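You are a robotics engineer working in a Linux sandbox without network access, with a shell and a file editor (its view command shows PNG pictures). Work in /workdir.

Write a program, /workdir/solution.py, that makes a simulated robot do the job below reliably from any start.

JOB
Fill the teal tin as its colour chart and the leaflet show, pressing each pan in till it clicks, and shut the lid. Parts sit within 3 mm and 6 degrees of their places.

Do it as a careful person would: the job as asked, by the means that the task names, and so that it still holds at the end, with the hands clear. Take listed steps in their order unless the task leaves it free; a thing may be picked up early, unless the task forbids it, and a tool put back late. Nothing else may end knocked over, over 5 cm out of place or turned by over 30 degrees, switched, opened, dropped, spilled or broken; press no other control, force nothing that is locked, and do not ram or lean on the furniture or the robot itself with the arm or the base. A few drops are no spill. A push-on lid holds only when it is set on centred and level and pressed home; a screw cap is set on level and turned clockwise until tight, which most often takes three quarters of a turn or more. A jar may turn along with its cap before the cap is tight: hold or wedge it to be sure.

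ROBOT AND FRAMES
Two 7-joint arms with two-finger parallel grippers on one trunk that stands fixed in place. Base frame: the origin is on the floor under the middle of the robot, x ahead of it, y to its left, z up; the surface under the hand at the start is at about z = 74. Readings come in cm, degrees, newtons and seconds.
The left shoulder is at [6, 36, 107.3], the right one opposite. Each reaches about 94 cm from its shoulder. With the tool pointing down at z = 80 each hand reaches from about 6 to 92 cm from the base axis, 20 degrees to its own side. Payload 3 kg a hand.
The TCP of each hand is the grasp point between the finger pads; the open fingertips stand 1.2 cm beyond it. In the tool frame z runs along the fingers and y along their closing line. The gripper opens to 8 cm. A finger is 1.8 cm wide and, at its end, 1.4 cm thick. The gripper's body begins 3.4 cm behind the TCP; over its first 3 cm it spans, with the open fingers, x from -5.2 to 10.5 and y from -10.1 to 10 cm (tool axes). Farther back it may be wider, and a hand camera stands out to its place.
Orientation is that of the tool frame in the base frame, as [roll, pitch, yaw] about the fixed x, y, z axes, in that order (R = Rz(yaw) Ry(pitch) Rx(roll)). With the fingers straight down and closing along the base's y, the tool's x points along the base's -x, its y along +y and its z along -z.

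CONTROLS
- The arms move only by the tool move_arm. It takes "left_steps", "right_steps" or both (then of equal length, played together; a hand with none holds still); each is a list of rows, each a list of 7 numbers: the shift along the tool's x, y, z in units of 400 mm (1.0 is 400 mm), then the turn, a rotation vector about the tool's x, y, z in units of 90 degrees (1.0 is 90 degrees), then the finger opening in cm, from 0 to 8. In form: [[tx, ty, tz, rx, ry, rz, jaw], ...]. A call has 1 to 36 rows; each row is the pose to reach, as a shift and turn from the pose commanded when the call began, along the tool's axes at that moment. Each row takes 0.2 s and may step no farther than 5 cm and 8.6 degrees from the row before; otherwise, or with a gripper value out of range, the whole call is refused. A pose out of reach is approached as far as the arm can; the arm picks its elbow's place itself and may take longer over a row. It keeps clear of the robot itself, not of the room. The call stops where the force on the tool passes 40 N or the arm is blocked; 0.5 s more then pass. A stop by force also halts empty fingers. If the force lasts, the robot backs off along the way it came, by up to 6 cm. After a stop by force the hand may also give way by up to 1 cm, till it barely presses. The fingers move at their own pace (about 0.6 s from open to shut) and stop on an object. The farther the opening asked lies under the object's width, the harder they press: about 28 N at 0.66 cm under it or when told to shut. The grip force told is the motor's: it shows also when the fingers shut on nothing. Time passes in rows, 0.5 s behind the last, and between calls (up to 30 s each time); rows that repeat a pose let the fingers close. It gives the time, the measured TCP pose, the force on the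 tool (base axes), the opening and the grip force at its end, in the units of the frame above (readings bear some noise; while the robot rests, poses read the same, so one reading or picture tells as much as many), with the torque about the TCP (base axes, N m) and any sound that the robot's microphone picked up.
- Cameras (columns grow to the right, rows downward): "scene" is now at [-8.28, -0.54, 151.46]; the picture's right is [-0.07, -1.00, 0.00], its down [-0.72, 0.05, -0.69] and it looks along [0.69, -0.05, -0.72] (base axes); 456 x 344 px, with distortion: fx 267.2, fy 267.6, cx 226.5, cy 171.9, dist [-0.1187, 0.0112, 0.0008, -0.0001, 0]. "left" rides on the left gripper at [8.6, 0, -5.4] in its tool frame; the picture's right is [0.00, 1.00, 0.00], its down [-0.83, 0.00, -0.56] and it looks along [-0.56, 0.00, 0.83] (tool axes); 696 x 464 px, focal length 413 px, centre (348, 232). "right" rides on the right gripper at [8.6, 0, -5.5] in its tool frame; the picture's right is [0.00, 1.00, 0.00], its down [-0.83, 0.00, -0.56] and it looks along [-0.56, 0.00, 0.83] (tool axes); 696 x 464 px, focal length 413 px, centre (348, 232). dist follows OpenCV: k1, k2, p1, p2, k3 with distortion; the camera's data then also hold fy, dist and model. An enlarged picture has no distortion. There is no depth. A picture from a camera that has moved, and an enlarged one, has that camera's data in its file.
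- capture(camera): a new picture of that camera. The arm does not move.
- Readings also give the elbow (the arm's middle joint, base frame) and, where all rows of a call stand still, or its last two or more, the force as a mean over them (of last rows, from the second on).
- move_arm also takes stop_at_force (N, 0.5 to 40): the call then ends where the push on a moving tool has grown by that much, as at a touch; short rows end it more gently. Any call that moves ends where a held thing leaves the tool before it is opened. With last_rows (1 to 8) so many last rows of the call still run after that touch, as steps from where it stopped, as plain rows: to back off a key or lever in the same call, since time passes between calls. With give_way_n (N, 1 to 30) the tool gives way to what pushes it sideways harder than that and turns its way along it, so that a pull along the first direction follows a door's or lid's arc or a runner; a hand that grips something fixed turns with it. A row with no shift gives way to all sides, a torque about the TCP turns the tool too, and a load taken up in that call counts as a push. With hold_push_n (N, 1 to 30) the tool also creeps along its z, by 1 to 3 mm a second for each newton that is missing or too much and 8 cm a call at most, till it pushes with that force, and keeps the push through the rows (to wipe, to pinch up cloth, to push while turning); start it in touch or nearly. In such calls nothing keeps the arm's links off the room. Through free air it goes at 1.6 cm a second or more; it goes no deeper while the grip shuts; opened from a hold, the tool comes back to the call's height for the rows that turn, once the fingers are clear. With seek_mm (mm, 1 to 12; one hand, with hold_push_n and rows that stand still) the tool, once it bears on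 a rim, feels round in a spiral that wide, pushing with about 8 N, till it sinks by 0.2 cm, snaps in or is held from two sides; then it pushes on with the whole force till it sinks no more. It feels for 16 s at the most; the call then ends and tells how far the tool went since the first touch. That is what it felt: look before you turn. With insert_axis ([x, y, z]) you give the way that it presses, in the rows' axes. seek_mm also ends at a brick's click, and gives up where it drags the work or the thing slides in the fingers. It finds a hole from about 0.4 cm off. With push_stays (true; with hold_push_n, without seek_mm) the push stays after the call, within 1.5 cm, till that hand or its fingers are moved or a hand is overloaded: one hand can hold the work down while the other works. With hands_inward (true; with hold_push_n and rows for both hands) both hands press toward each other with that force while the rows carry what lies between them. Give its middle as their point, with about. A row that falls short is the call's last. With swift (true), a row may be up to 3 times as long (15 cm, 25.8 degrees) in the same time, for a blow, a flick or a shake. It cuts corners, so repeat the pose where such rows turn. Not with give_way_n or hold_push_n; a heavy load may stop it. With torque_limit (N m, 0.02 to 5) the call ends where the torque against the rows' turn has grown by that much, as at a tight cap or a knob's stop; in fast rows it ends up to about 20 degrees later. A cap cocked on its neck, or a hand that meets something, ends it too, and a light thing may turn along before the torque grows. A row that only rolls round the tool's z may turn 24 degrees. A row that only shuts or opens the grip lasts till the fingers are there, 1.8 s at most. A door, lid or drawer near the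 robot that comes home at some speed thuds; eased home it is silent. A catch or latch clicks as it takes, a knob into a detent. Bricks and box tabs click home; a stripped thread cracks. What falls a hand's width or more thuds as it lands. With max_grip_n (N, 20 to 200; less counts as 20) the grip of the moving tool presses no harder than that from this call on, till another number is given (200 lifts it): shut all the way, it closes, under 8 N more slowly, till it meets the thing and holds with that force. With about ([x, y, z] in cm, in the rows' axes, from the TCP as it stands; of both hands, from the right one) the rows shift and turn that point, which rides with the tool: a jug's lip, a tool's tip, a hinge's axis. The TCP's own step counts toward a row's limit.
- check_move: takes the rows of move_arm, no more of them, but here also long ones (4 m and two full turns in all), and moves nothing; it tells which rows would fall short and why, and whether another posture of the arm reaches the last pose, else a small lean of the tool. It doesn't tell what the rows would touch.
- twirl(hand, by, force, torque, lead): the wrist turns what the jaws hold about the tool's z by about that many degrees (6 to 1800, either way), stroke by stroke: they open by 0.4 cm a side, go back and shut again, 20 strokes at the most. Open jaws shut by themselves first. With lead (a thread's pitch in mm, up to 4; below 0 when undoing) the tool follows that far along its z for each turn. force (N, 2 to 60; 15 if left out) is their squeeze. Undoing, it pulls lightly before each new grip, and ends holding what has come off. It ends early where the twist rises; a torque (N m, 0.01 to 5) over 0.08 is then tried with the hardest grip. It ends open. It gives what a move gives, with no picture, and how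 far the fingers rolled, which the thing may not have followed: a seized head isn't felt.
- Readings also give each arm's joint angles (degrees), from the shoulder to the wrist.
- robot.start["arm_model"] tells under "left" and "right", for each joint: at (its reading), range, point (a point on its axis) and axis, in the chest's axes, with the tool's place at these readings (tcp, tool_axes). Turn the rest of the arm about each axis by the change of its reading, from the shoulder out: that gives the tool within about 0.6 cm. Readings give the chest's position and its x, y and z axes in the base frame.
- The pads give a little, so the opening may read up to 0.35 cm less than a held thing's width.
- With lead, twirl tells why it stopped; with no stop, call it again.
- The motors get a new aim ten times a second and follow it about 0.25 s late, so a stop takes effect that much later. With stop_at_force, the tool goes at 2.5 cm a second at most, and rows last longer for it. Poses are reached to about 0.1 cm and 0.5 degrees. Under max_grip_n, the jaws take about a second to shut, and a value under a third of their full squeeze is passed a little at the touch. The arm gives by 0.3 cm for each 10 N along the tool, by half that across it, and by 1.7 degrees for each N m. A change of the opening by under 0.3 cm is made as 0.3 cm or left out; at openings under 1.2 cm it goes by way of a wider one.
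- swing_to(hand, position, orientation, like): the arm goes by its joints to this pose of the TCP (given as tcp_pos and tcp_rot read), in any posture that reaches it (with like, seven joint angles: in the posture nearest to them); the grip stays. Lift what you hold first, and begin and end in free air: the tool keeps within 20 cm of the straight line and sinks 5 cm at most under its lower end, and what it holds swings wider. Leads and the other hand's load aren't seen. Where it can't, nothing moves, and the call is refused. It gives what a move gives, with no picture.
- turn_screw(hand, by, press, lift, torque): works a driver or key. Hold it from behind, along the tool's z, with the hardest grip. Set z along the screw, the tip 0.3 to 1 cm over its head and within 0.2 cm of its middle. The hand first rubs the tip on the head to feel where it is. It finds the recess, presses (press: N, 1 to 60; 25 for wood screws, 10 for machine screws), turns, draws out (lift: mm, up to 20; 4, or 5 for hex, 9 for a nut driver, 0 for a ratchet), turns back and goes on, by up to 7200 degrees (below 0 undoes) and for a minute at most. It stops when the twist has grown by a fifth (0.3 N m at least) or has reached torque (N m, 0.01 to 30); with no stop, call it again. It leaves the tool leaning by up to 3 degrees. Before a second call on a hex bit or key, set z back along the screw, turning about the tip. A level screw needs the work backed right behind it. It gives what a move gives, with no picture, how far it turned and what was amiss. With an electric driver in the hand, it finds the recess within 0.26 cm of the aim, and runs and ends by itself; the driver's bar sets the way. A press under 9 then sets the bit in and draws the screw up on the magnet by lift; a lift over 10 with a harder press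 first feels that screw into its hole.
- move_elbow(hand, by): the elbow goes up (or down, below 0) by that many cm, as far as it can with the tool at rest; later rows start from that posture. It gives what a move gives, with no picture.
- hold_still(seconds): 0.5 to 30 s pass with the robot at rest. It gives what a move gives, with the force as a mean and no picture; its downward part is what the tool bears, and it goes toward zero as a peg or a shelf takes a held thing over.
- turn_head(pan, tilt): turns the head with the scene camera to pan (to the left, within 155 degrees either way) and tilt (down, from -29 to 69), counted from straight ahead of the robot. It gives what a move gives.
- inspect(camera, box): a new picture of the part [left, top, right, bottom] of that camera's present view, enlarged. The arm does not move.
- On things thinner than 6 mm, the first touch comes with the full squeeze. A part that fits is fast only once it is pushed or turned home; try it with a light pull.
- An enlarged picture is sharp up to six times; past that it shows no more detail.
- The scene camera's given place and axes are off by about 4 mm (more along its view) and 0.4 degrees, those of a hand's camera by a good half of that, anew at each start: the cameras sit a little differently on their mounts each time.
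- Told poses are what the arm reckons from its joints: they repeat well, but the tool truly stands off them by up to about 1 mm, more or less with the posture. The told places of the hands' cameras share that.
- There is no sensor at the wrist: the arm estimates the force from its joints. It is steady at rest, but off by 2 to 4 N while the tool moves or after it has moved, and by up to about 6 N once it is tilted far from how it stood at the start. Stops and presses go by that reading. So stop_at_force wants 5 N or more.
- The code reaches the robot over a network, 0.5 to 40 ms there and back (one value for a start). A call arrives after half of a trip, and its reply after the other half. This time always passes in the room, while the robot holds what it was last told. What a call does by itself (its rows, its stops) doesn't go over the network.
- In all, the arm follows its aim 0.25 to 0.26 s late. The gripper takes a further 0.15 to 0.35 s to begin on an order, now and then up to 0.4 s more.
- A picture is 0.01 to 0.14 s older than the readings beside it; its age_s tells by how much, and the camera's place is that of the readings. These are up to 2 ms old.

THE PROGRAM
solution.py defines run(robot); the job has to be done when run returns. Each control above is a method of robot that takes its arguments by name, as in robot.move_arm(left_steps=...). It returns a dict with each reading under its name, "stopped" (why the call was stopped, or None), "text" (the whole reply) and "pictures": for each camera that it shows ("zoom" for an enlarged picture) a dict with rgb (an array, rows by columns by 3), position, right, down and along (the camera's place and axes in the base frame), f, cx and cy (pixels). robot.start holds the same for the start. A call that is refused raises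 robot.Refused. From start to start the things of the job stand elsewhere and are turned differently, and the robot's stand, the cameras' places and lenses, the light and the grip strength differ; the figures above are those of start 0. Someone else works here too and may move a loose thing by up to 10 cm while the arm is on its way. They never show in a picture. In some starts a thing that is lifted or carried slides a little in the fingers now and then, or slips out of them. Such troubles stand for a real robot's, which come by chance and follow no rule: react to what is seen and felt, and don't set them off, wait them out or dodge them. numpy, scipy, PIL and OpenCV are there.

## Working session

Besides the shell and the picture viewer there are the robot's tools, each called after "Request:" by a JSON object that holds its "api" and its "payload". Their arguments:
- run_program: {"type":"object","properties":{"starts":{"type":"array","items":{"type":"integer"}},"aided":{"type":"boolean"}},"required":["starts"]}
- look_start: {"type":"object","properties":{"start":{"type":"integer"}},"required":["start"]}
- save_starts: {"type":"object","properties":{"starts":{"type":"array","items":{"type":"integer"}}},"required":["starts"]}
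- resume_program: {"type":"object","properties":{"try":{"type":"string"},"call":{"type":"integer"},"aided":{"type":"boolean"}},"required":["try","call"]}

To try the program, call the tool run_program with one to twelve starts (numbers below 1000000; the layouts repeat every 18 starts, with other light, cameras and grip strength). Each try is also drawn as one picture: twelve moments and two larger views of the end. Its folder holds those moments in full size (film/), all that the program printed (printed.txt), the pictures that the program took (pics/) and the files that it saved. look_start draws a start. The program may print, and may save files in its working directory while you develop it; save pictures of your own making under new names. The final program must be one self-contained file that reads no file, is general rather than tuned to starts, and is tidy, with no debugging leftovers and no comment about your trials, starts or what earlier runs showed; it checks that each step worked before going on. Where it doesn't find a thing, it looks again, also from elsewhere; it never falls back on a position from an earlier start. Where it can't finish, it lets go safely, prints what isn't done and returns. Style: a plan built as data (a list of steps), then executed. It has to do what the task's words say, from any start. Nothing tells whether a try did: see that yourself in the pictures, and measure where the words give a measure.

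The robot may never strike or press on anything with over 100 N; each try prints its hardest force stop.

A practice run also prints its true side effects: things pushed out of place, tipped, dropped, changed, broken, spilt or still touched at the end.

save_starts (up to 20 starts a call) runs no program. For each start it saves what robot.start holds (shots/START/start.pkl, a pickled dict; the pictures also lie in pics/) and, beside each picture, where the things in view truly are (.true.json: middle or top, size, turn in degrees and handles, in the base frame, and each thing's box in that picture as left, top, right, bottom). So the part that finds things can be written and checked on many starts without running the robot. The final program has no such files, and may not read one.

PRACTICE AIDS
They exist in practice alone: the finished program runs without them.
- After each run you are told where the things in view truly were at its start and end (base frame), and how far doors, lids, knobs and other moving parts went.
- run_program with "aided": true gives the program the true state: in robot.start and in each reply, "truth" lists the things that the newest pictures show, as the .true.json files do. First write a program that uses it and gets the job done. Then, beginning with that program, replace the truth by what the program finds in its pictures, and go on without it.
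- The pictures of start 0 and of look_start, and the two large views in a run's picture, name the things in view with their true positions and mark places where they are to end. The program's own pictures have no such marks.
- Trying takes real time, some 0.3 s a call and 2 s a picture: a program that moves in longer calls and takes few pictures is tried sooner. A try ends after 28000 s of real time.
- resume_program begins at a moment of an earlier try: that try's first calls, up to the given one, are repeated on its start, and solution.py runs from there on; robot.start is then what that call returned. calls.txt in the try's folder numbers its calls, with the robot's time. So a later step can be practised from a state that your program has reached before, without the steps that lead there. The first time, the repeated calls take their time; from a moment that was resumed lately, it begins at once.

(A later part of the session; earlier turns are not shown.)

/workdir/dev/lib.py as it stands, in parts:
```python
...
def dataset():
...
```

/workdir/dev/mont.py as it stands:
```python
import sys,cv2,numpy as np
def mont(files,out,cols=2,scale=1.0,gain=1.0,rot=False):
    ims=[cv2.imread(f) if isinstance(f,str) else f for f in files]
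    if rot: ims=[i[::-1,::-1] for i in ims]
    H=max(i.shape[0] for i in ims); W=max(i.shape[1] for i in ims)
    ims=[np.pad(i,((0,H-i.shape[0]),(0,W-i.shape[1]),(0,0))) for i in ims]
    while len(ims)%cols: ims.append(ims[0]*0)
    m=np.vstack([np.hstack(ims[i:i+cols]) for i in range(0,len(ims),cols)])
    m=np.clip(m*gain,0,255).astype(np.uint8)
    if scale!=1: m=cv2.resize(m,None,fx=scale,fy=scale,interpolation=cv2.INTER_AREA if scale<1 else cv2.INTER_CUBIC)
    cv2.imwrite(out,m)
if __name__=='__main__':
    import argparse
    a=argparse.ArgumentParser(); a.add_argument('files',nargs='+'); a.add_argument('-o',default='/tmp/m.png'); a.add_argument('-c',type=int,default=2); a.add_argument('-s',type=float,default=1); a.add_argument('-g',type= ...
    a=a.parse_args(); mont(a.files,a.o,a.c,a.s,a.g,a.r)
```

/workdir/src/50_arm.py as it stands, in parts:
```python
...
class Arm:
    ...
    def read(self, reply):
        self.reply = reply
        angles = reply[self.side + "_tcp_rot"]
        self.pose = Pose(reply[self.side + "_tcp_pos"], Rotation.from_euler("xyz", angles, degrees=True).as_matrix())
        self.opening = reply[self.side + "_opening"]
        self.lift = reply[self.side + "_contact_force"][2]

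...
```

```bash
cd /workdir; cat src/50_arm.py dev/lib.py
```

```text
# ---------------------------------------------------------------- the arms

class Trouble(Exception):
    """Something did not go as meant; the step is taken up again from what is then seen."""


DOWN = np.diag([-1.0, 1.0, -1.0])
TIP = 1.2
WIDE = 8.0
LENS = Pose((8.58, 0.0, -5.5), np.column_stack([(0, 1, 0), unit((-0.827, 0, -0.562)), unit((-0.562, 0, 0.827))]))
PALM = Boxes.spans((-3.2, 3.2, -10.2, 10.2, -10.0, -3.4), (-5.3, -3.0, -1.8, 1.8, -8.5, -3.5),
                   (3.0, 10.6, -1.4, 1.4, -10.0, -3.4), (-5.5, 5.5, -5.5, 5.5, -27.0, -10.0))
WRIST = Boxes.spans((-6.0, 6.0) * 3)


def fingers(jaw):
    return Boxes.spans(*((-x, x, side * jaw / 2, side * (jaw / 2 + y), *z) for side in (-1, 1)
                         for x, y, z in ((0.92, 1.42, (-0.6, TIP)), (1.05, 2.7, (-3.5, -0.6)))))


def finger_edges(jaw):
    """Edges of the finger pads that the hand's camera sees, in the tool frame."""
    edges = Edges()
    for side, (x, y), (tip_x, tip_z), (top_y, top_z) in ((-1, (0.917, 0.957), (0.869, 0.974), (0.817, -0.613)),
                                                         (1, (0.914, 0.930), (0.626, 1.179), (0.788, -0.617))):
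        def at(px, py, pz):
            return px, side * (jaw / 2 + py), pz
        fine = dict(step=0.05, trim=0.0)
        edges += Edges.line(at(x, y, -0.4), at(x, y, 0.8), (0, side, 0), **fine)
        edges += Edges.line(at(tip_x, 0.25, tip_z), at(tip_x, 0.8, tip_z), (0, 0, 1), signed=0, **fine)
        edges += Edges.line(at(0.6, top_y, top_z), at(-0.6, top_y, top_z), (0, side, 0), **fine)
    return edges


def tool(yaw, pitch=0.0, roll=0.0):
    """Fingers down with the camera looking toward `yaw`; pitch swings the fingertips that way too."""
    return rot("z", yaw) @ rot("y", -pitch) @ rot("x", roll) @ DOWN


class Arm:
    """One arm: its reach, its moves and its camera."""

    def __init__(self, robot, side):
        self.robot, self.side = robot, side
        self.read(robot.start)
        self.jaw = WIDE
        self.lens = LENS.p
        self.frame = View(robot.start["pictures"][side])
        model = robot.start["arm_model"][side]
        chest = Pose(robot.start["chest position"], np.transpose(robot.start["chest axes"]))
        joints, last_axis = chest(model["point"]), chest.R @ model["axis"][6]
        self.shoulder = joints[1]
        self.span = np.linalg.norm(joints[3] - joints[1]) + np.linalg.norm(joints[4] - joints[3])
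        self.length = (chest(model["tcp"]) - joints[5]) @ self.pose.R[:, 2]
        self.offset = np.linalg.norm(np.cross(joints[6] - joints[5], last_axis))
        self.twist_range = np.ptp(model["range"][6]) / 2
        self.twist_middle = 0.0
        sense = -np.sign(last_axis @ self.pose.R[:, 2])
        self.twist_middle = self.posture(self.pose)[1] + sense * (np.mean(model["range"][6]) - model["at"][6])
        self.rest = Pose(self.shoulder + (31, 8 * np.sign(self.shoulder[1]), 0), DOWN)

    def read(self, reply):
        self.reply = reply
        angles = reply[self.side + "_tcp_rot"]
        self.pose = Pose(reply[self.side + "_tcp_pos"], Rotation.from_euler("xyz", angles, degrees=True).as_matrix())
        self.opening = reply[self.side + "_opening"]
        self.lift = reply[self.side + "_contact_force"][2]

    # --- what it can do

    def posture(self, pose):
        """Where the wrist stands for a tool pose, and how far the last joint is off its middle."""
        z = pose.R[:, 2]
        head = pose.p - self.length * z
        out = head - self.shoulder
        out = unit(out - (out @ z) * z)
        return head - self.offset * out, wrap(heading(-out @ pose.R) - self.twist_middle)

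    def reaches(self, pose, spare=0.0):
        wrist, twist = self.posture(pose)
        stretch = np.linalg.norm(wrist - self.shoulder)
        return 28 < stretch < self.span - 1.2 - spare and abs(twist) < self.twist_range - 12 - 3 * spare

    def body(self, poses, jaw, load=Boxes()):
        """The room that the hand, its load and the wrist take at these poses."""
        hand = PALM + fingers(jaw) + load
        return Boxes.union([hand.at(p) for p in poses] + [WRIST.at(Pose(self.posture(p)[0], p.R)) for p in poses])

    def between(self, a, b, step=4.0, turn=7.5):
        """Poses from a on to b, turning the way round that the wrist allows."""
        lean_a, lean_b = (turn_onto(-UP, p.R[:, 2]) for p in (a, b))
        yaw_a, yaw_b = (heading(-(lean.T @ p.R)[:, 0]) for lean, p in ((lean_a, a), (lean_b, b)))
        by_wrist = self.posture(b)[1] - self.posture(a)[1]
        sweep = by_wrist + wrap(yaw_b - yaw_a - by_wrist)
        lean_a, lean_b = rotvec(lean_a), rotvec(lean_b)
        turning = abs(sweep) + np.linalg.norm(lean_b - lean_a)
        count = max(1, math.ceil(np.linalg.norm(b.p - a.p) / step), math.ceil(turning / turn))
        return [Pose(a.p + s * (b.p - a.p), from_rotvec(lean_a + s * (lean_b - lean_a)) @ tool(yaw_a + s * sweep))
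                for s in np.arange(1, count + 1) / count]

    def route(self, goal, obstacles, jaw, load):
        """The lowest free way to the goal, as corner poses."""
        start = self.pose
        ends = min(self.body([p], jaw, load).clearance(obstacles) for p in (start, goal))
        margin = min(0.9, ends - 0.05)
        for rise in (0, 2, 4.5, 8, 12, 17, 23):
            top = max(start.p[2], goal.p[2]) if rise == 0 else min(start.p[2], goal.p[2]) + rise
            a, b = (p.shifted(UP * max(0.0, top - p.p[2])) for p in (start, goal))
            middle = self.between(a, b, step=np.linalg.norm(b.p - a.p) / 1.9 + 1e-3, turn=1e3)[0]
            detours = [[], [Pose(a.p, b.R)], [Pose(b.p, a.R)]]
            detours += [[middle.shifted(by)] for by in ((-9, 0, 0), (0, 9, 0), (0, -9, 0), (-18, 0, 0))]
            for detour in detours:
                corners = [start, a, *detour, b, goal]
                poses = [p for leg in zip(corners, corners[1:]) for p in self.between(*leg, step=1.5)]
                if (all(self.reaches(p, -0.8) for p in poses if p.gap(start)[0] > 2)
                        and self.body(poses, jaw, load).clearance(obstacles, 1.0) >= margin):
                    return corners[1:]
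        raise Trouble(f"the {self.side} hand finds no free way")

    # --- moving

    def play(self, poses, **options):
        """Sends poses, given in the tool's present frame, as the rows of one call."""
        rows = [[float(x) for x in (*(p.p / 40), *(rotvec(p.R) / 90), self.jaw)] for p in poses]
        self.read(self.robot.move_arm(**{self.side + "_steps": rows}, **options))
        return self.reply["stopped"]

    def follow(self, poses, **options):
        """Runs through poses in free air and comes to rest at the last."""
        poses, here = poses + poses[-1:], self.pose
        for first in range(0, len(poses), 20):
            rows = poses[first:first + 20]
            if self.play([here.inv() @ p for p in rows], **options):
                raise Trouble(f"the {self.side} hand was {self.reply['stopped'].split(';')[0]}")
            here = rows[-1]

    def move(self, goal, within=0.25, step=4.0, **options):
        """Straight to a pose."""
        for _ in range(3):
            self.follow(self.between(self.pose, goal, step), **options)
            if self.pose.gap(goal)[0] < within and self.pose.gap(goal)[1] < 1.0:
                return
        if self.pose.gap(goal)[0] > 0.5 or self.pose.gap(goal)[1] > 3.0:
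            raise Trouble(f"the {self.side} hand does not get to its place")

    def travel(self, goal, obstacles, load=Boxes(), jaw=None):
        """To a pose round all obstacles; an empty hand may set its fingers on the way."""
        jaw = self.jaw if jaw is None else jaw
        poses, here = [], self.pose
        for corner in self.route(goal, obstacles, max(jaw, self.opening) if not len(load) else self.opening, load):
            if max(here.gap(corner)) > 0.05:
                poses += poses[-1:] + self.between(here, corner)
                here = corner
        self.jaw = jaw
        self.follow(poses or [goal])
        if self.pose.gap(goal)[0] > 0.4 or self.pose.gap(goal)[1] > 1.5:
            if self.pose.gap(goal)[0] > 3.0:
                raise Trouble(f"the {self.side} hand does not get to its place")
            self.move(goal)

    def nudge(self, shift, step=0.3, **options):
        """Shifts the commanded pose by a vector in base axes; tells whether the move was stopped."""
        count = max(1, math.ceil(np.linalg.norm(shift) / step))
        shares = np.minimum(np.arange(1, count + 3) / count, 1)
        return self.play([Pose(s * (shift @ self.pose.R)) for s in shares], **options)

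    def grip(self, jaw):
        self.jaw = float(np.clip(jaw, 0, WIDE))
        for _ in range(3):
            before = self.opening
            self.play([Pose()] * 3)
            if abs(self.opening - self.jaw) < 0.2 or abs(self.opening - before) < 0.05:
                return
            if self.jaw == 0 and self.reply[self.side + "_grip_force"] > 15:
                return

    def heard(self, *sounds):
        lines = [line for line in self.reply["text"].splitlines() if line.startswith("heard")]
        return any(sound in line for line in lines for sound in sounds)

    # --- looking

    def see(self, point=None, width=None, box=None):
        """A picture from the hand's camera: all of its view, a box of it, or `width` cm round a point."""
        if point is not None:
            self.frame.camera = self.pose @ LENS
            box = self.frame.box(point, width)
        box = box or [0.0, 0.0, *map(float, self.frame.size)]
        view = View(self.robot.inspect(camera=self.side, box=box)["pictures"]["zoom"])
        view.tool = Pose(self.pose.p, view.camera.R @ LENS.R.T)
        view.camera = Pose(view.tool(self.lens), view.camera.R)
        view.hidden = fingers(self.opening).grown(0.08).at(view.tool)
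        return view

    def find_lens(self):
        """Measures where the camera truly sits, from how it sees the fingers."""
        self.grip(WIDE)
        edges = finger_edges(self.opening)
        views = [self.see(self.pose((0.5, side * (self.opening / 2 + 0.6), 0.3)), 4.6) for side in (-1, 1)]
        for view in views:
            view.camera, view.hidden = Pose(self.lens, LENS.R), Boxes()
        tries = [fit_edges(edges, Pose(start), views, (0.35, 0.15, 0.06), (0.3,) * 3 + (0.01,) * 3)
                 for start in itertools.product((-0.2, 0.2), repeat=3)]
        best = max(tries, key=lambda fit: fit.score)
        if best.score > 0.5:
            self.lens = self.lens - best.pose.p
        return best.score > 0.5


import glob,pickle,json,sys,time
for _f in sorted(glob.glob('/workdir/src/*.py')): exec(compile(open(_f).read(),_f,'exec'))
sys.path.insert(0,'/workdir/dev')
from mont import mont
np.set_printoptions(precision=3,suppress=True,linewidth=170)
def loadpic(path):
    d=json.load(open(path[:-4]+'.json')); d['rgb']=cv2.imread(path)[...,::-1].copy(); return d
def draw(view,pts,img=None,col=(0,255,0),gain=1.4):
    if img is None: img=np.clip(view.rgb[...,::-1]*gain,0,255).astype(np.uint8).copy()
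    for u,v in view.project(pts).reshape(-1,2):
        if 0<=u<img.shape[1] and 0<=v<img.shape[0]: cv2.circle(img,(int(u*16-8),int(v*16-8)),14,col,-1,cv2.LINE_AA,4)
    return img
def unpack(d):
    v=View(dict(position=d['p'],right=d['R'][:,0],down=d['R'][:,1],along=d['R'][:,2],f=d['f'][0],fy=d['f'][1],cx=d['centre'][0],cy=d['centre'][1],rgb=d['rgb']))
    v.hidden=Boxes(*d['hid']); return v
def truthpose(t): return level(*t['centre'],t['yaw'])
def dataset():
    out={}
    for d in sorted(glob.glob('/workdir/runs/009_*')+glob.glob('/workdir/runs/010_*')+glob.glob('/workdir/runs/011_*')):
        s=int(d.split('start')[1]); o=pickle.load(open(d+'/out.pkl','rb'))
        for c in ('scene','left','right'):
            for t in json.load(open(f'/workdir/shots/{s%18}/pics/000_{c}.true.json'))['things']: o['truth'].setdefault(t['name'],t)
        o['scene']=[unpack(v) for v in o['scene']]; o['views']=[(a,b,k,[unpack(v) for v in vs]) for a,b,k,vs in o['views']]
        out[s%18]=o
    return dict(sorted(out.items()))
```

```bash
cd /workdir; cat /tmp/e.py; cat dev/mont.py; cat shots/0/pics/000_scene.true.json | head -c 1500; ls runs/010_start18 runs/010_start18/film
```

```text
import pickle
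def run(robot):
    arms={s:Arm(robot,s) for s in ('left','right')}; out={'start':robot.start,'lens':{}, 'views':[]}
    log=open('log.txt','w')
    for a in arms.values():
        ok=a.find_lens(); out['lens'][a.side]=(ok,a.lens); print(a.side,ok,a.lens.round(3),a.twist_middle,a.span,a.length,a.offset,file=log)
        a.travel(a.rest,Boxes()); print(a.reply[a.side+'_joint angles'],a.reply[a.side+'_elbow'],file=log)
    r=robot.inspect(camera='scene',box=[0,0,456,344]); out['scene']=[View(r['pictures']['zoom'])]; T={t['name']:t for t in r['truth']}
    for t in robot.start['truth']: T.setdefault(t['name'],t)
    out['truth']=T
    tin=np.array(T['teal tin']['centre']); full=View(robot.start['pictures']['scene'])
    br=np.array(T['travel brush']['centre']); c=br+(-9.4,25,-1.7)
    for d,w in (((0,24,0),55),((0,-24,0),55),((24,0,12),62)):
        out['scene'].append(View(robot.inspect(camera='scene',box=full.box(c+d,w))['pictures']['zoom']))
    for side,d in (('left',25.5),('right',0),('right',-25)):
        a=arms[side]; P=c+(0,d,0.5)
        for k,(daz,tilts) in enumerate(((0,(20,30,40,50)),(70 if side=='right' else -70,(30,40)))):
            az=heading(P-a.shoulder)+daz
            for tilt in tilts:
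                R=tool(az,tilt-34.2); cam=P-34*(R@LENS.R[:,2]); g=Pose(cam-R@LENS.p,R)
                if a.reaches(g): break
            else: continue
            a.travel(g,Boxes()); print(side,d,k,tilt,a.pose.gap(g),a.posture(g)[1],a.reply[side+'_joint angles'],file=log)
            vs=[a.see()]+[a.see(box=[x,y,x+380,y+253]) for x in (60,256) for y in (20,190)][:(4 if k==0 else 0)]
            out['views'].append((side,d,k,vs))
        if side=='left': a.travel(a.rest,Boxes())
    def pack(v): return dict(p=v.camera.p,R=v.camera.R,f=v.f,centre=v.centre,rgb=v.rgb,hid=(v.hidden.c,v.hidden.R,v.hidden.h))
    out['scene']=[pack(v) for v in out['scene']]; out['views']=[(s,d,k,[pack(v) for v in vs]) for s,d,k,vs in out['views']]
    out.pop('start'); pickle.dump(out,open('out.pkl','wb'))
import sys,cv2,numpy as np
def mont(files,out,cols=2,scale=1.0,gain=1.0,rot=False):
    ims=[cv2.imread(f) if isinstance(f,str) else f for f in files]
    if rot: ims=[i[::-1,::-1] for i in ims]
    H=max(i.shape[0] for i in ims); W=max(i.shape[1] for i in ims)
    ims=[np.pad(i,((0,H-i.shape[0]),(0,W-i.shape[1]),(0,0))) for i in ims]
    while len(ims)%cols: ims.append(ims[0]*0)
    m=np.vstack([np.hstack(ims[i:i+cols]) for i in range(0,len(ims),cols)])
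    m=np.clip(m*gain,0,255).astype(np.uint8)
    if scale!=1: m=cv2.resize(m,None,fx=scale,fy=scale,interpolation=cv2.INTER_AREA if scale<1 else cv2.INTER_CUBIC)
    cv2.imwrite(out,m)
if __name__=='__main__':
    import argparse
    a=argparse.ArgumentParser(); a.add_argument('files',nargs='+'); a.add_argument('-o',default='/tmp/m.png'); a.add_argument('-c',type=int,default=2); a.add_argument('-s',type=float,default=1); a.add_argument('-g',type=float,default=1.5); a.add_argument('-r',action='store_true')
    a=a.parse_args(); mont(a.files,a.o,a.c,a.s,a.g,a.r)
{"time_s": 0.0, "things": [{"name": "teal tin", "centre": [66.1, -6.3, 74.8], "size": [22.6, 14.0, 1.6], "yaw": -83.0, "tilt": 0, "foot_top_z": [74.0, 75.6], "box": [201, 156, 262, 190]}, {"name": "white eraser", "centre": [61.5, -36.1, 75.4], "size": [2.8, 3.4, 1.6], "yaw": 149.0, "tilt": 0, "foot_top_z": [74.6, 76.2], "box": [301, 170, 312, 180]}, {"name": "travel brush", "centre": [75.6, -30.5, 76.2], "size": [17.0, 1.0, 1.0], "yaw": -90.0, "tilt": 9, "foot_top_z": [75.6, 76.8], "box": [266, 149, 304, 152]}, {"name": "large green pan", "centre": [58.2, 27.8, 75.4], "size": [2.2, 3.4, 1.6], "yaw": -89.0, "tilt": 0, "foot_top_z": [74.6, 76.2], "box": [138, 185, 147, 194]}, {"name": "large red pan", "centre": [55.9, 24.4, 75.4], "size": [2.2, 3.4, 1.6], "yaw": -93.0, "tilt": 0, "foot_top_z": [74.6, 76.2], "box": [147, 189, 155, 199]}, {"name": "large grey pan", "centre": [55.4, 13.9, 75.4], "size": [2.2, 3.4, 1.6], "yaw": -136.0, "tilt": 0, "foot_top_z": [74.6, 76.2], "box": [174, 189, 184, 199]}, {"name": "large blue pan", "centre": [55.5, 20.3, 75.4], "size": [2.2, 3.4, 1.6], "yaw": -72.0, "tilt": 0, "foot_top_z": [74.6, 76.2], "box": [157, 189, 166, 199]}, {"name": "large yellow pan", "centre": [68.6, 20.0, 75.4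], "size": [2.2, 3.4, 1.6], "yaw": 144.0, "tilt": 0, "foot_top_z": [74.6, 76.2], "box": [161, 165, 171, 174]}, {"name": "large brown pan", "centre": [67.9, 26.3, 75.4], "size": [2.2, 3.4, 1.6], "yaw": 121.0, "tilt": 0, "foot_top_z": [74.6, 76.2], "box": [146, 167, 1runs/010_start18:
calls.txt
film
film.png
log.txt
out.pkl
pics
printed.txt
solution.py

runs/010_start18/film:
00_0s.png
01_5s.png
02_5s.png
03_11s.png
04_11s.png
05_19s.png
06_19s.png
07_26s.png
08_26s.png
09_34s.png
10_34s.png
11_34s.png
```

View /workdir/start0/pics/000_scene.png

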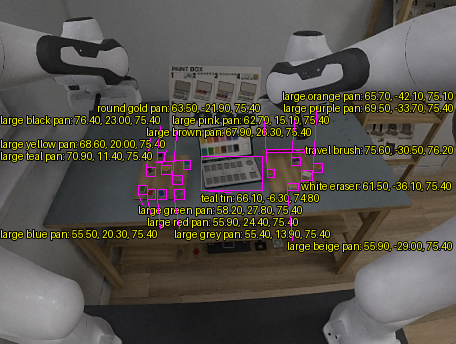

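```bash
cd /workdir; cat > /tmp/a.py <<'E'
exec(open('dev/lib.py').read())
D=dataset()
ims=[]
for L in (0,3,12,16):
    for s,d,k,vs in D[L]['views']:
        if k==0: ims.append(vs[0].rgb[...,::-1])
mont(ims,'/tmp/m.png',3,0.9,1.4)
print(D[0]['views'][0][3][0].size, D[0]['views'][0][3][1].size)
for L in D: print(L,[(s,d,k,len(vs)) for s,d,k,vs in D[L]['views']])
E
python /tmp/a.py
```

```text
[696. 464.] [696. 464.]
0 [('left', 25.5, 0, 5), ('left', 25.5, 1, 1), ('right', 0, 0, 5), ('right', 0, 1, 1), ('right', -25, 0, 5), ('right', -25, 1, 1)]
1 [('left', 25.5, 0, 5), ('left', 25.5, 1, 1), ('right', 0, 0, 5), ('right', 0, 1, 1), ('right', -25, 0, 5), ('right', -25, 1, 1)]
2 [('left', 25.5, 0, 5), ('left', 25.5, 1, 1), ('right', 0, 0, 5), ('right', 0, 1, 1), ('right', -25, 0, 5), ('right', -25, 1, 1)]
3 [('left', 25.5, 0, 5), ('left', 25.5, 1, 1), ('right', 0, 0, 5), ('right', 0, 1, 1), ('right', -25, 0, 5), ('right', -25, 1, 1)]
4 [('left', 25.5, 0, 5), ('left', 25.5, 1, 1), ('right', 0, 0, 5), ('right', 0, 1, 1), ('right', -25, 0, 5), ('right', -25, 1, 1)]
5 [('left', 25.5, 0, 5), ('left', 25.5, 1, 1), ('right', 0, 0, 5), ('right', 0, 1, 1), ('right', -25, 0, 5), ('right', -25, 1, 1)]
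6 [('left', 25.5, 0, 5), ('left', 25.5, 1, 1), ('right', 0, 0, 5), ('right', 0, 1, 1), ('right', -25, 0, 5), ('right', -25, 1, 1)]
7 [('left', 25.5, 0, 5), ('left', 25.5, 1, 1), ('right', 0, 0, 5), ('right', 0, 1, 1), ('right', -25, 0, 5), ('right', -25, 1, 1)]
8 [('left', 25.5, 0, 5), ('left', 25.5, 1, 1), ('right', 0, 0, 5), ('right', 0, 1, 1), ('right', -25, 0, 5), ('right', -25, 1, 1)]
9 [('left', 25.5, 0, 5), ('left', 25.5, 1, 1), ('right', 0, 0, 5), ('right', 0, 1, 1), ('right', -25, 0, 5), ('right', -25, 1, 1)]
10 [('left', 25.5, 0, 5), ('left', 25.5, 1, 1), ('right', 0, 0, 5), ('right', 0, 1, 1), ('right', -25, 0, 5), ('right', -25, 1, 1)]
11 [('left', 25.5, 0, 5), ('left', 25.5, 1, 1), ('right', 0, 0, 5), ('right', 0, 1, 1), ('right', -25, 0, 5), ('right', -25, 1, 1)]
12 [('left', 25.5, 0, 5), ('left', 25.5, 1, 1), ('right', 0, 0, 5), ('right', 0, 1, 1), ('right', -25, 0, 5), ('right', -25, 1, 1)]
13 [('left', 25.5, 0, 5), ('left', 25.5, 1, 1), ('right', 0, 0, 5), ('right', 0, 1, 1), ('right', -25, 0, 5), ('right', -25, 1, 1)]
14 [('left', 25.5, 0, 5), ('left', 25.5, 1, 1), ('right', 0, 0, 5), ('right', 0, 1, 1), ('right', -25, 0, 5), ('right', -25, 1, 1)]
15 [('left', 25.5, 0, 5), ('left', 25.5, 1, 1), ('right', 0, 0, 5), ('right', 0, 1, 1), ('right', -25, 0, 5), ('right', -25, 1, 1)]
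16 [('left', 25.5, 0, 5), ('left', 25.5, 1, 1), ('right', 0, 0, 5), ('right', 0, 1, 1), ('right', -25, 0, 5), ('right', -25, 1, 1)]
17 [('left', 25.5, 0, 5), ('left', 25.5, 1, 1), ('right', 0, 0, 5), ('right', 0, 1, 1), ('right', -25, 0, 5), ('right', -25, 1, 1)]
```

View /tmp/m.png

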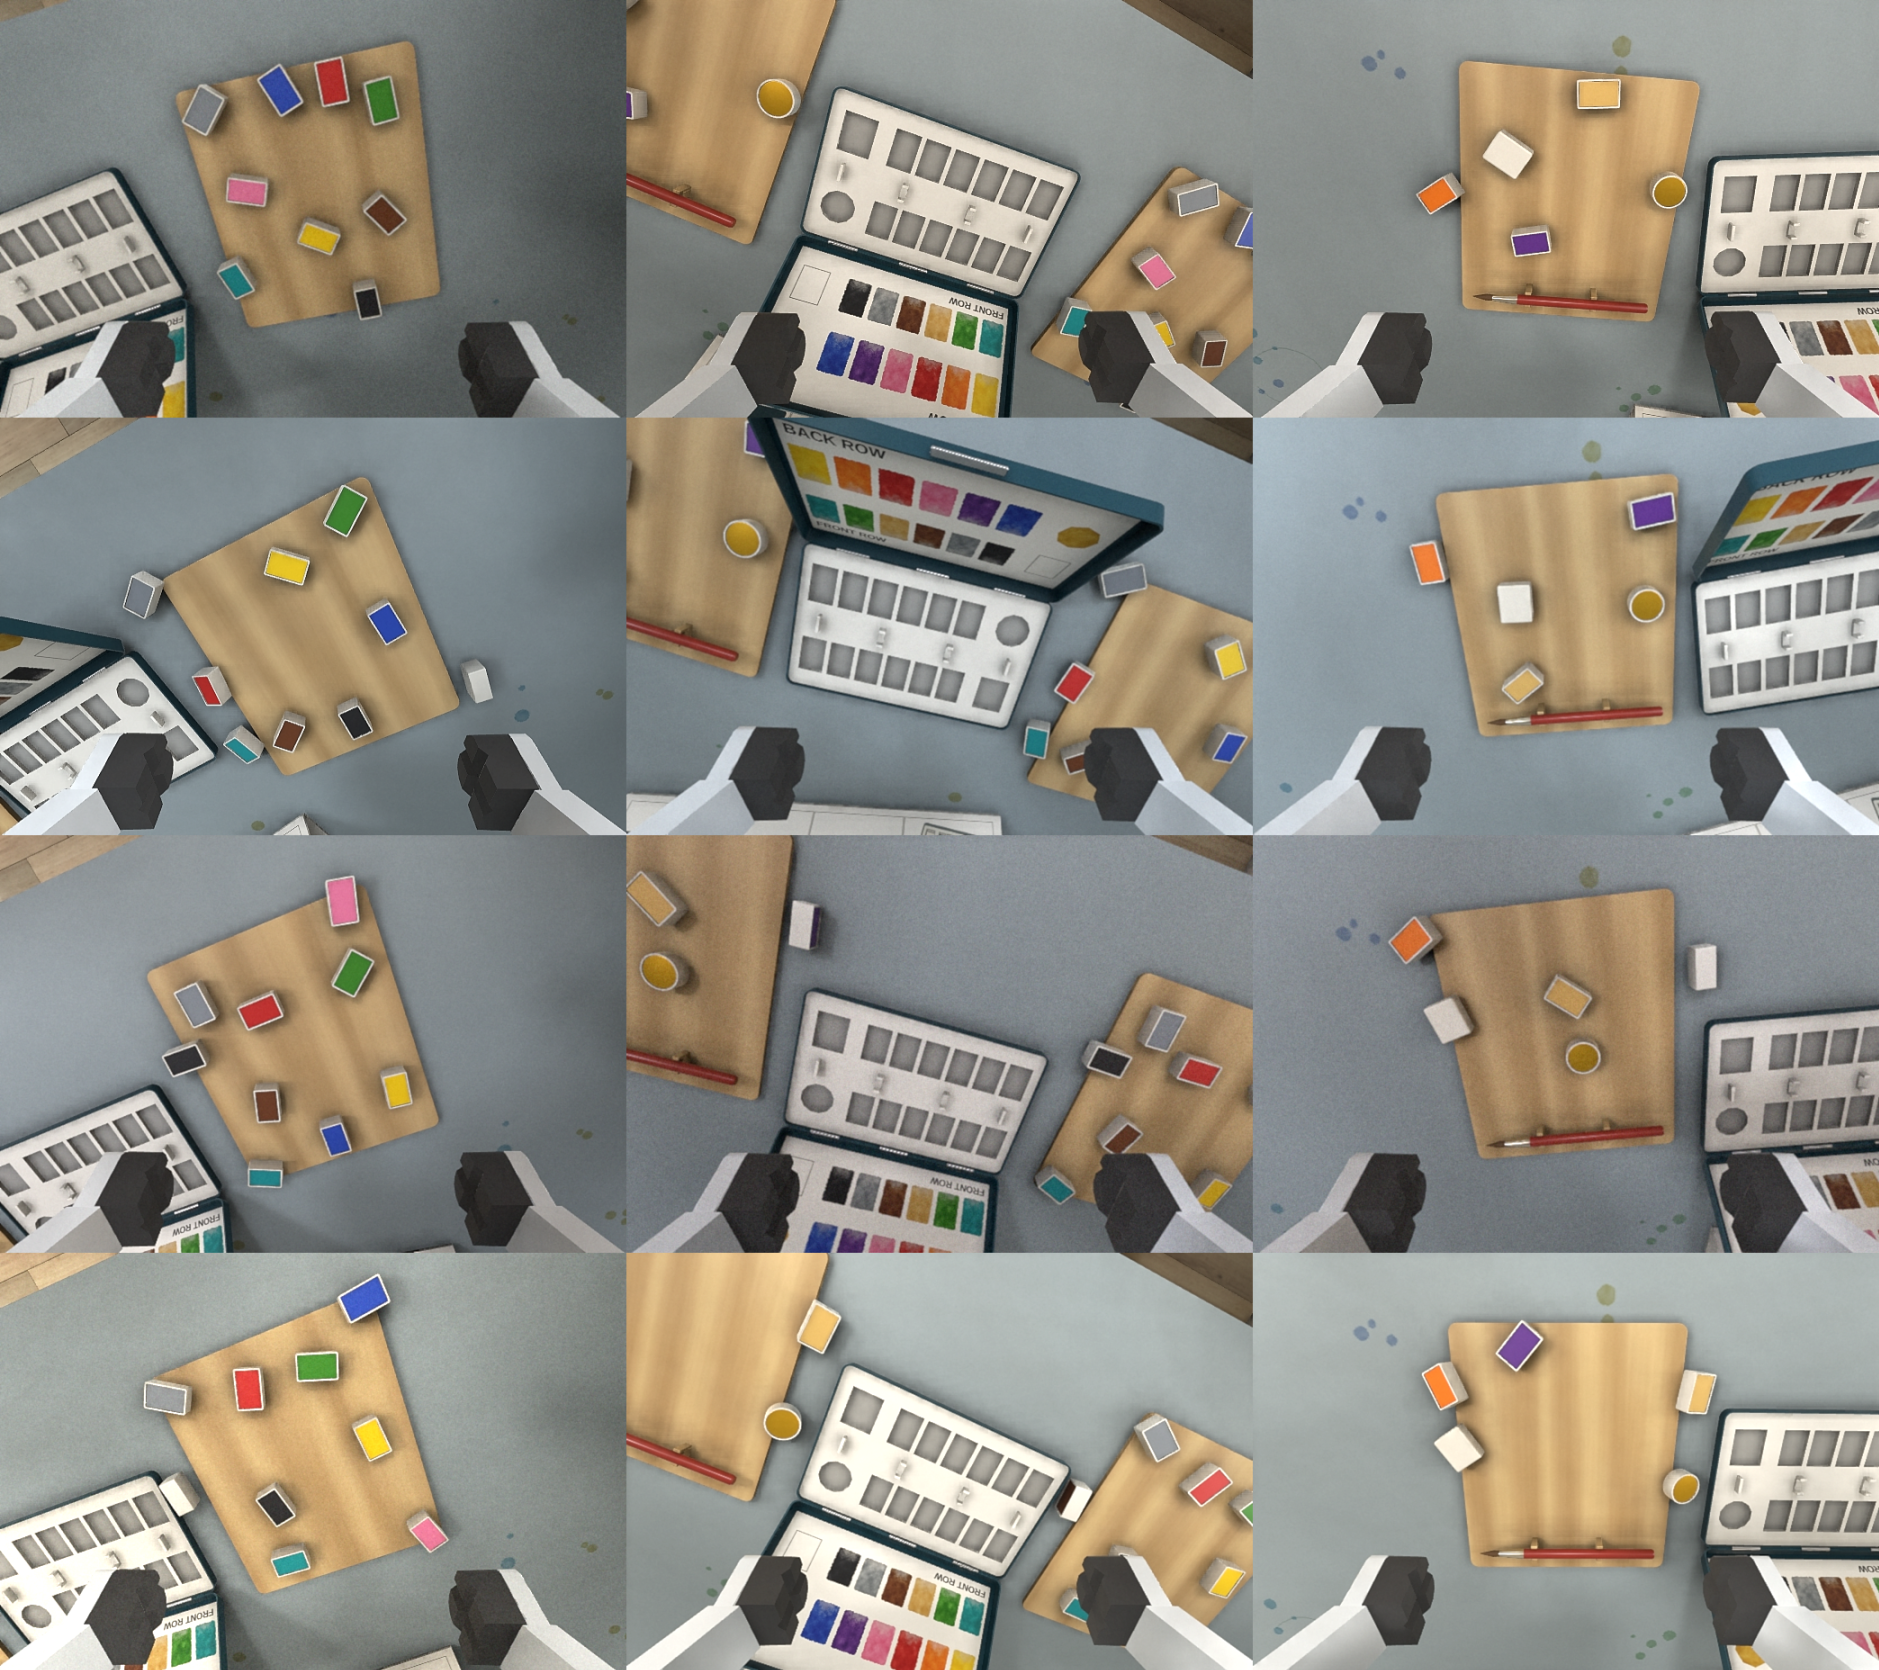

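```bash
cd /workdir; cat > /tmp/a.py <<'E'
exec(open('dev/lib.py').read())
D=dataset()
for L,o in D.items():
    T=o['truth']; t=T['teal tin']
    print(L,'tin',t['centre'],t['yaw'],len(T),[(n.replace('large ','').replace(' pan',''),t['tilt'],t['foot_top_z'][0]) for n,t in T.items() if ('pan' in n or 'eraser' in n) and (t['tilt']>2 or t['foot_top_z'][0]<74.5)])
print([n for n in T])
ims=[]
for L,i in ((16,0),(12,4),(5,0),(9,0)):
    s,d,k,vs=D[L]['views'][i]
    ims+= [v.rgb[...,::-1] for v in (vs[1],vs[4])]
mont(ims[:6],'/tmp/m.png',3,0.9,1.2)
E
python /tmp/a.py
```

```text
0 tin [66.1, -6.3, 74.8] -83.0 16 [('orange', 10, 74.0)]
1 tin [56.6, -0.7, 74.8] -92.0 16 [('brown', 19, 74.0)]
2 tin [78.9, -17.7, 74.8] 163.0 16 [('white eraser', 13, 74.0), ('grey', 29, 73.9), ('pink', 22, 73.9), ('orange', 13, 74.0)]
3 tin [64.2, -17.1, 74.8] 96.0 16 [('red', 28, 73.9), ('grey', 11, 74.0), ('pink', 90, 74.0), ('teal', 19, 74.0), ('orange', 0, 74.0)]
4 tin [62.3, -4.1, 74.8] -89.0 16 [('yellow', 0, 74.0)]
5 tin [66.2, -11.7, 74.8] 4.0 16 [('teal', 21, 74.0), ('orange', 0, 74.0)]
6 tin [75.6, -15.6, 74.8] -99.0 16 [('white eraser', 13, 74.0), ('grey', 15, 74.0), ('orange', 0, 74.0)]
7 tin [57.3, -15.5, 74.8] -90.0 16 [('yellow', 23, 74.0), ('orange', 17, 74.0), ('round gold', 24, 73.7)]
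8 tin [67.3, -5.5, 74.8] -90.0 16 [('white eraser', 18, 74.0), ('grey', 14, 74.0), ('beige', 22, 73.9)]
9 tin [62.3, -10.5, 74.8] -90.0 16 [('grey', 0, 74.0), ('brown', 0, 74.0)]
10 tin [70.0, -6.5, 74.8] -97.0 16 [('black', 27, 73.9), ('orange', 19, 73.9)]
11 tin [69.7, -15.6, 74.8] -94.0 16 [('yellow', 22, 73.9), ('pink', 10, 74.0), ('orange', 19, 74.0)]
12 tin [76.3, -15.9, 74.8] -88.0 16 [('purple', 90, 74.0), ('orange', 13, 74.0)]
13 tin [75.0, -1.9, 74.8] -92.0 16 [('teal', 22, 74.0)]
14 tin [57.3, -15.5, 74.8] -90.0 16 [('black', 22, 74.0)]
15 tin [82.6, -15.7, 74.8] 76.0 16 [('orange', 11, 74.0)]
16 tin [63.6, -10.4, 74.8] -91.0 16 [('brown', 90, 74.0), ('beige', 23, 74.0), ('orange', 21, 73.9), ('round gold', 19, 73.9)]
17 tin [62.3, -5.5, 74.8] -90.0 16 [('white eraser', 19, 74.0), ('brown', 15, 74.0), ('teal', 0, 74.0), ('purple', 19, 74.0), ('orange', 18, 73.9)]
['teal tin', 'white eraser', 'travel brush', 'large green pan', 'large red pan', 'large grey pan', 'large blue pan', 'large yellow pan', 'large brown pan', 'large pink pan', 'large black pan', 'large teal pan', 'large purple pan', 'large beige pan', 'large orange pan', 'round gold pan']
```

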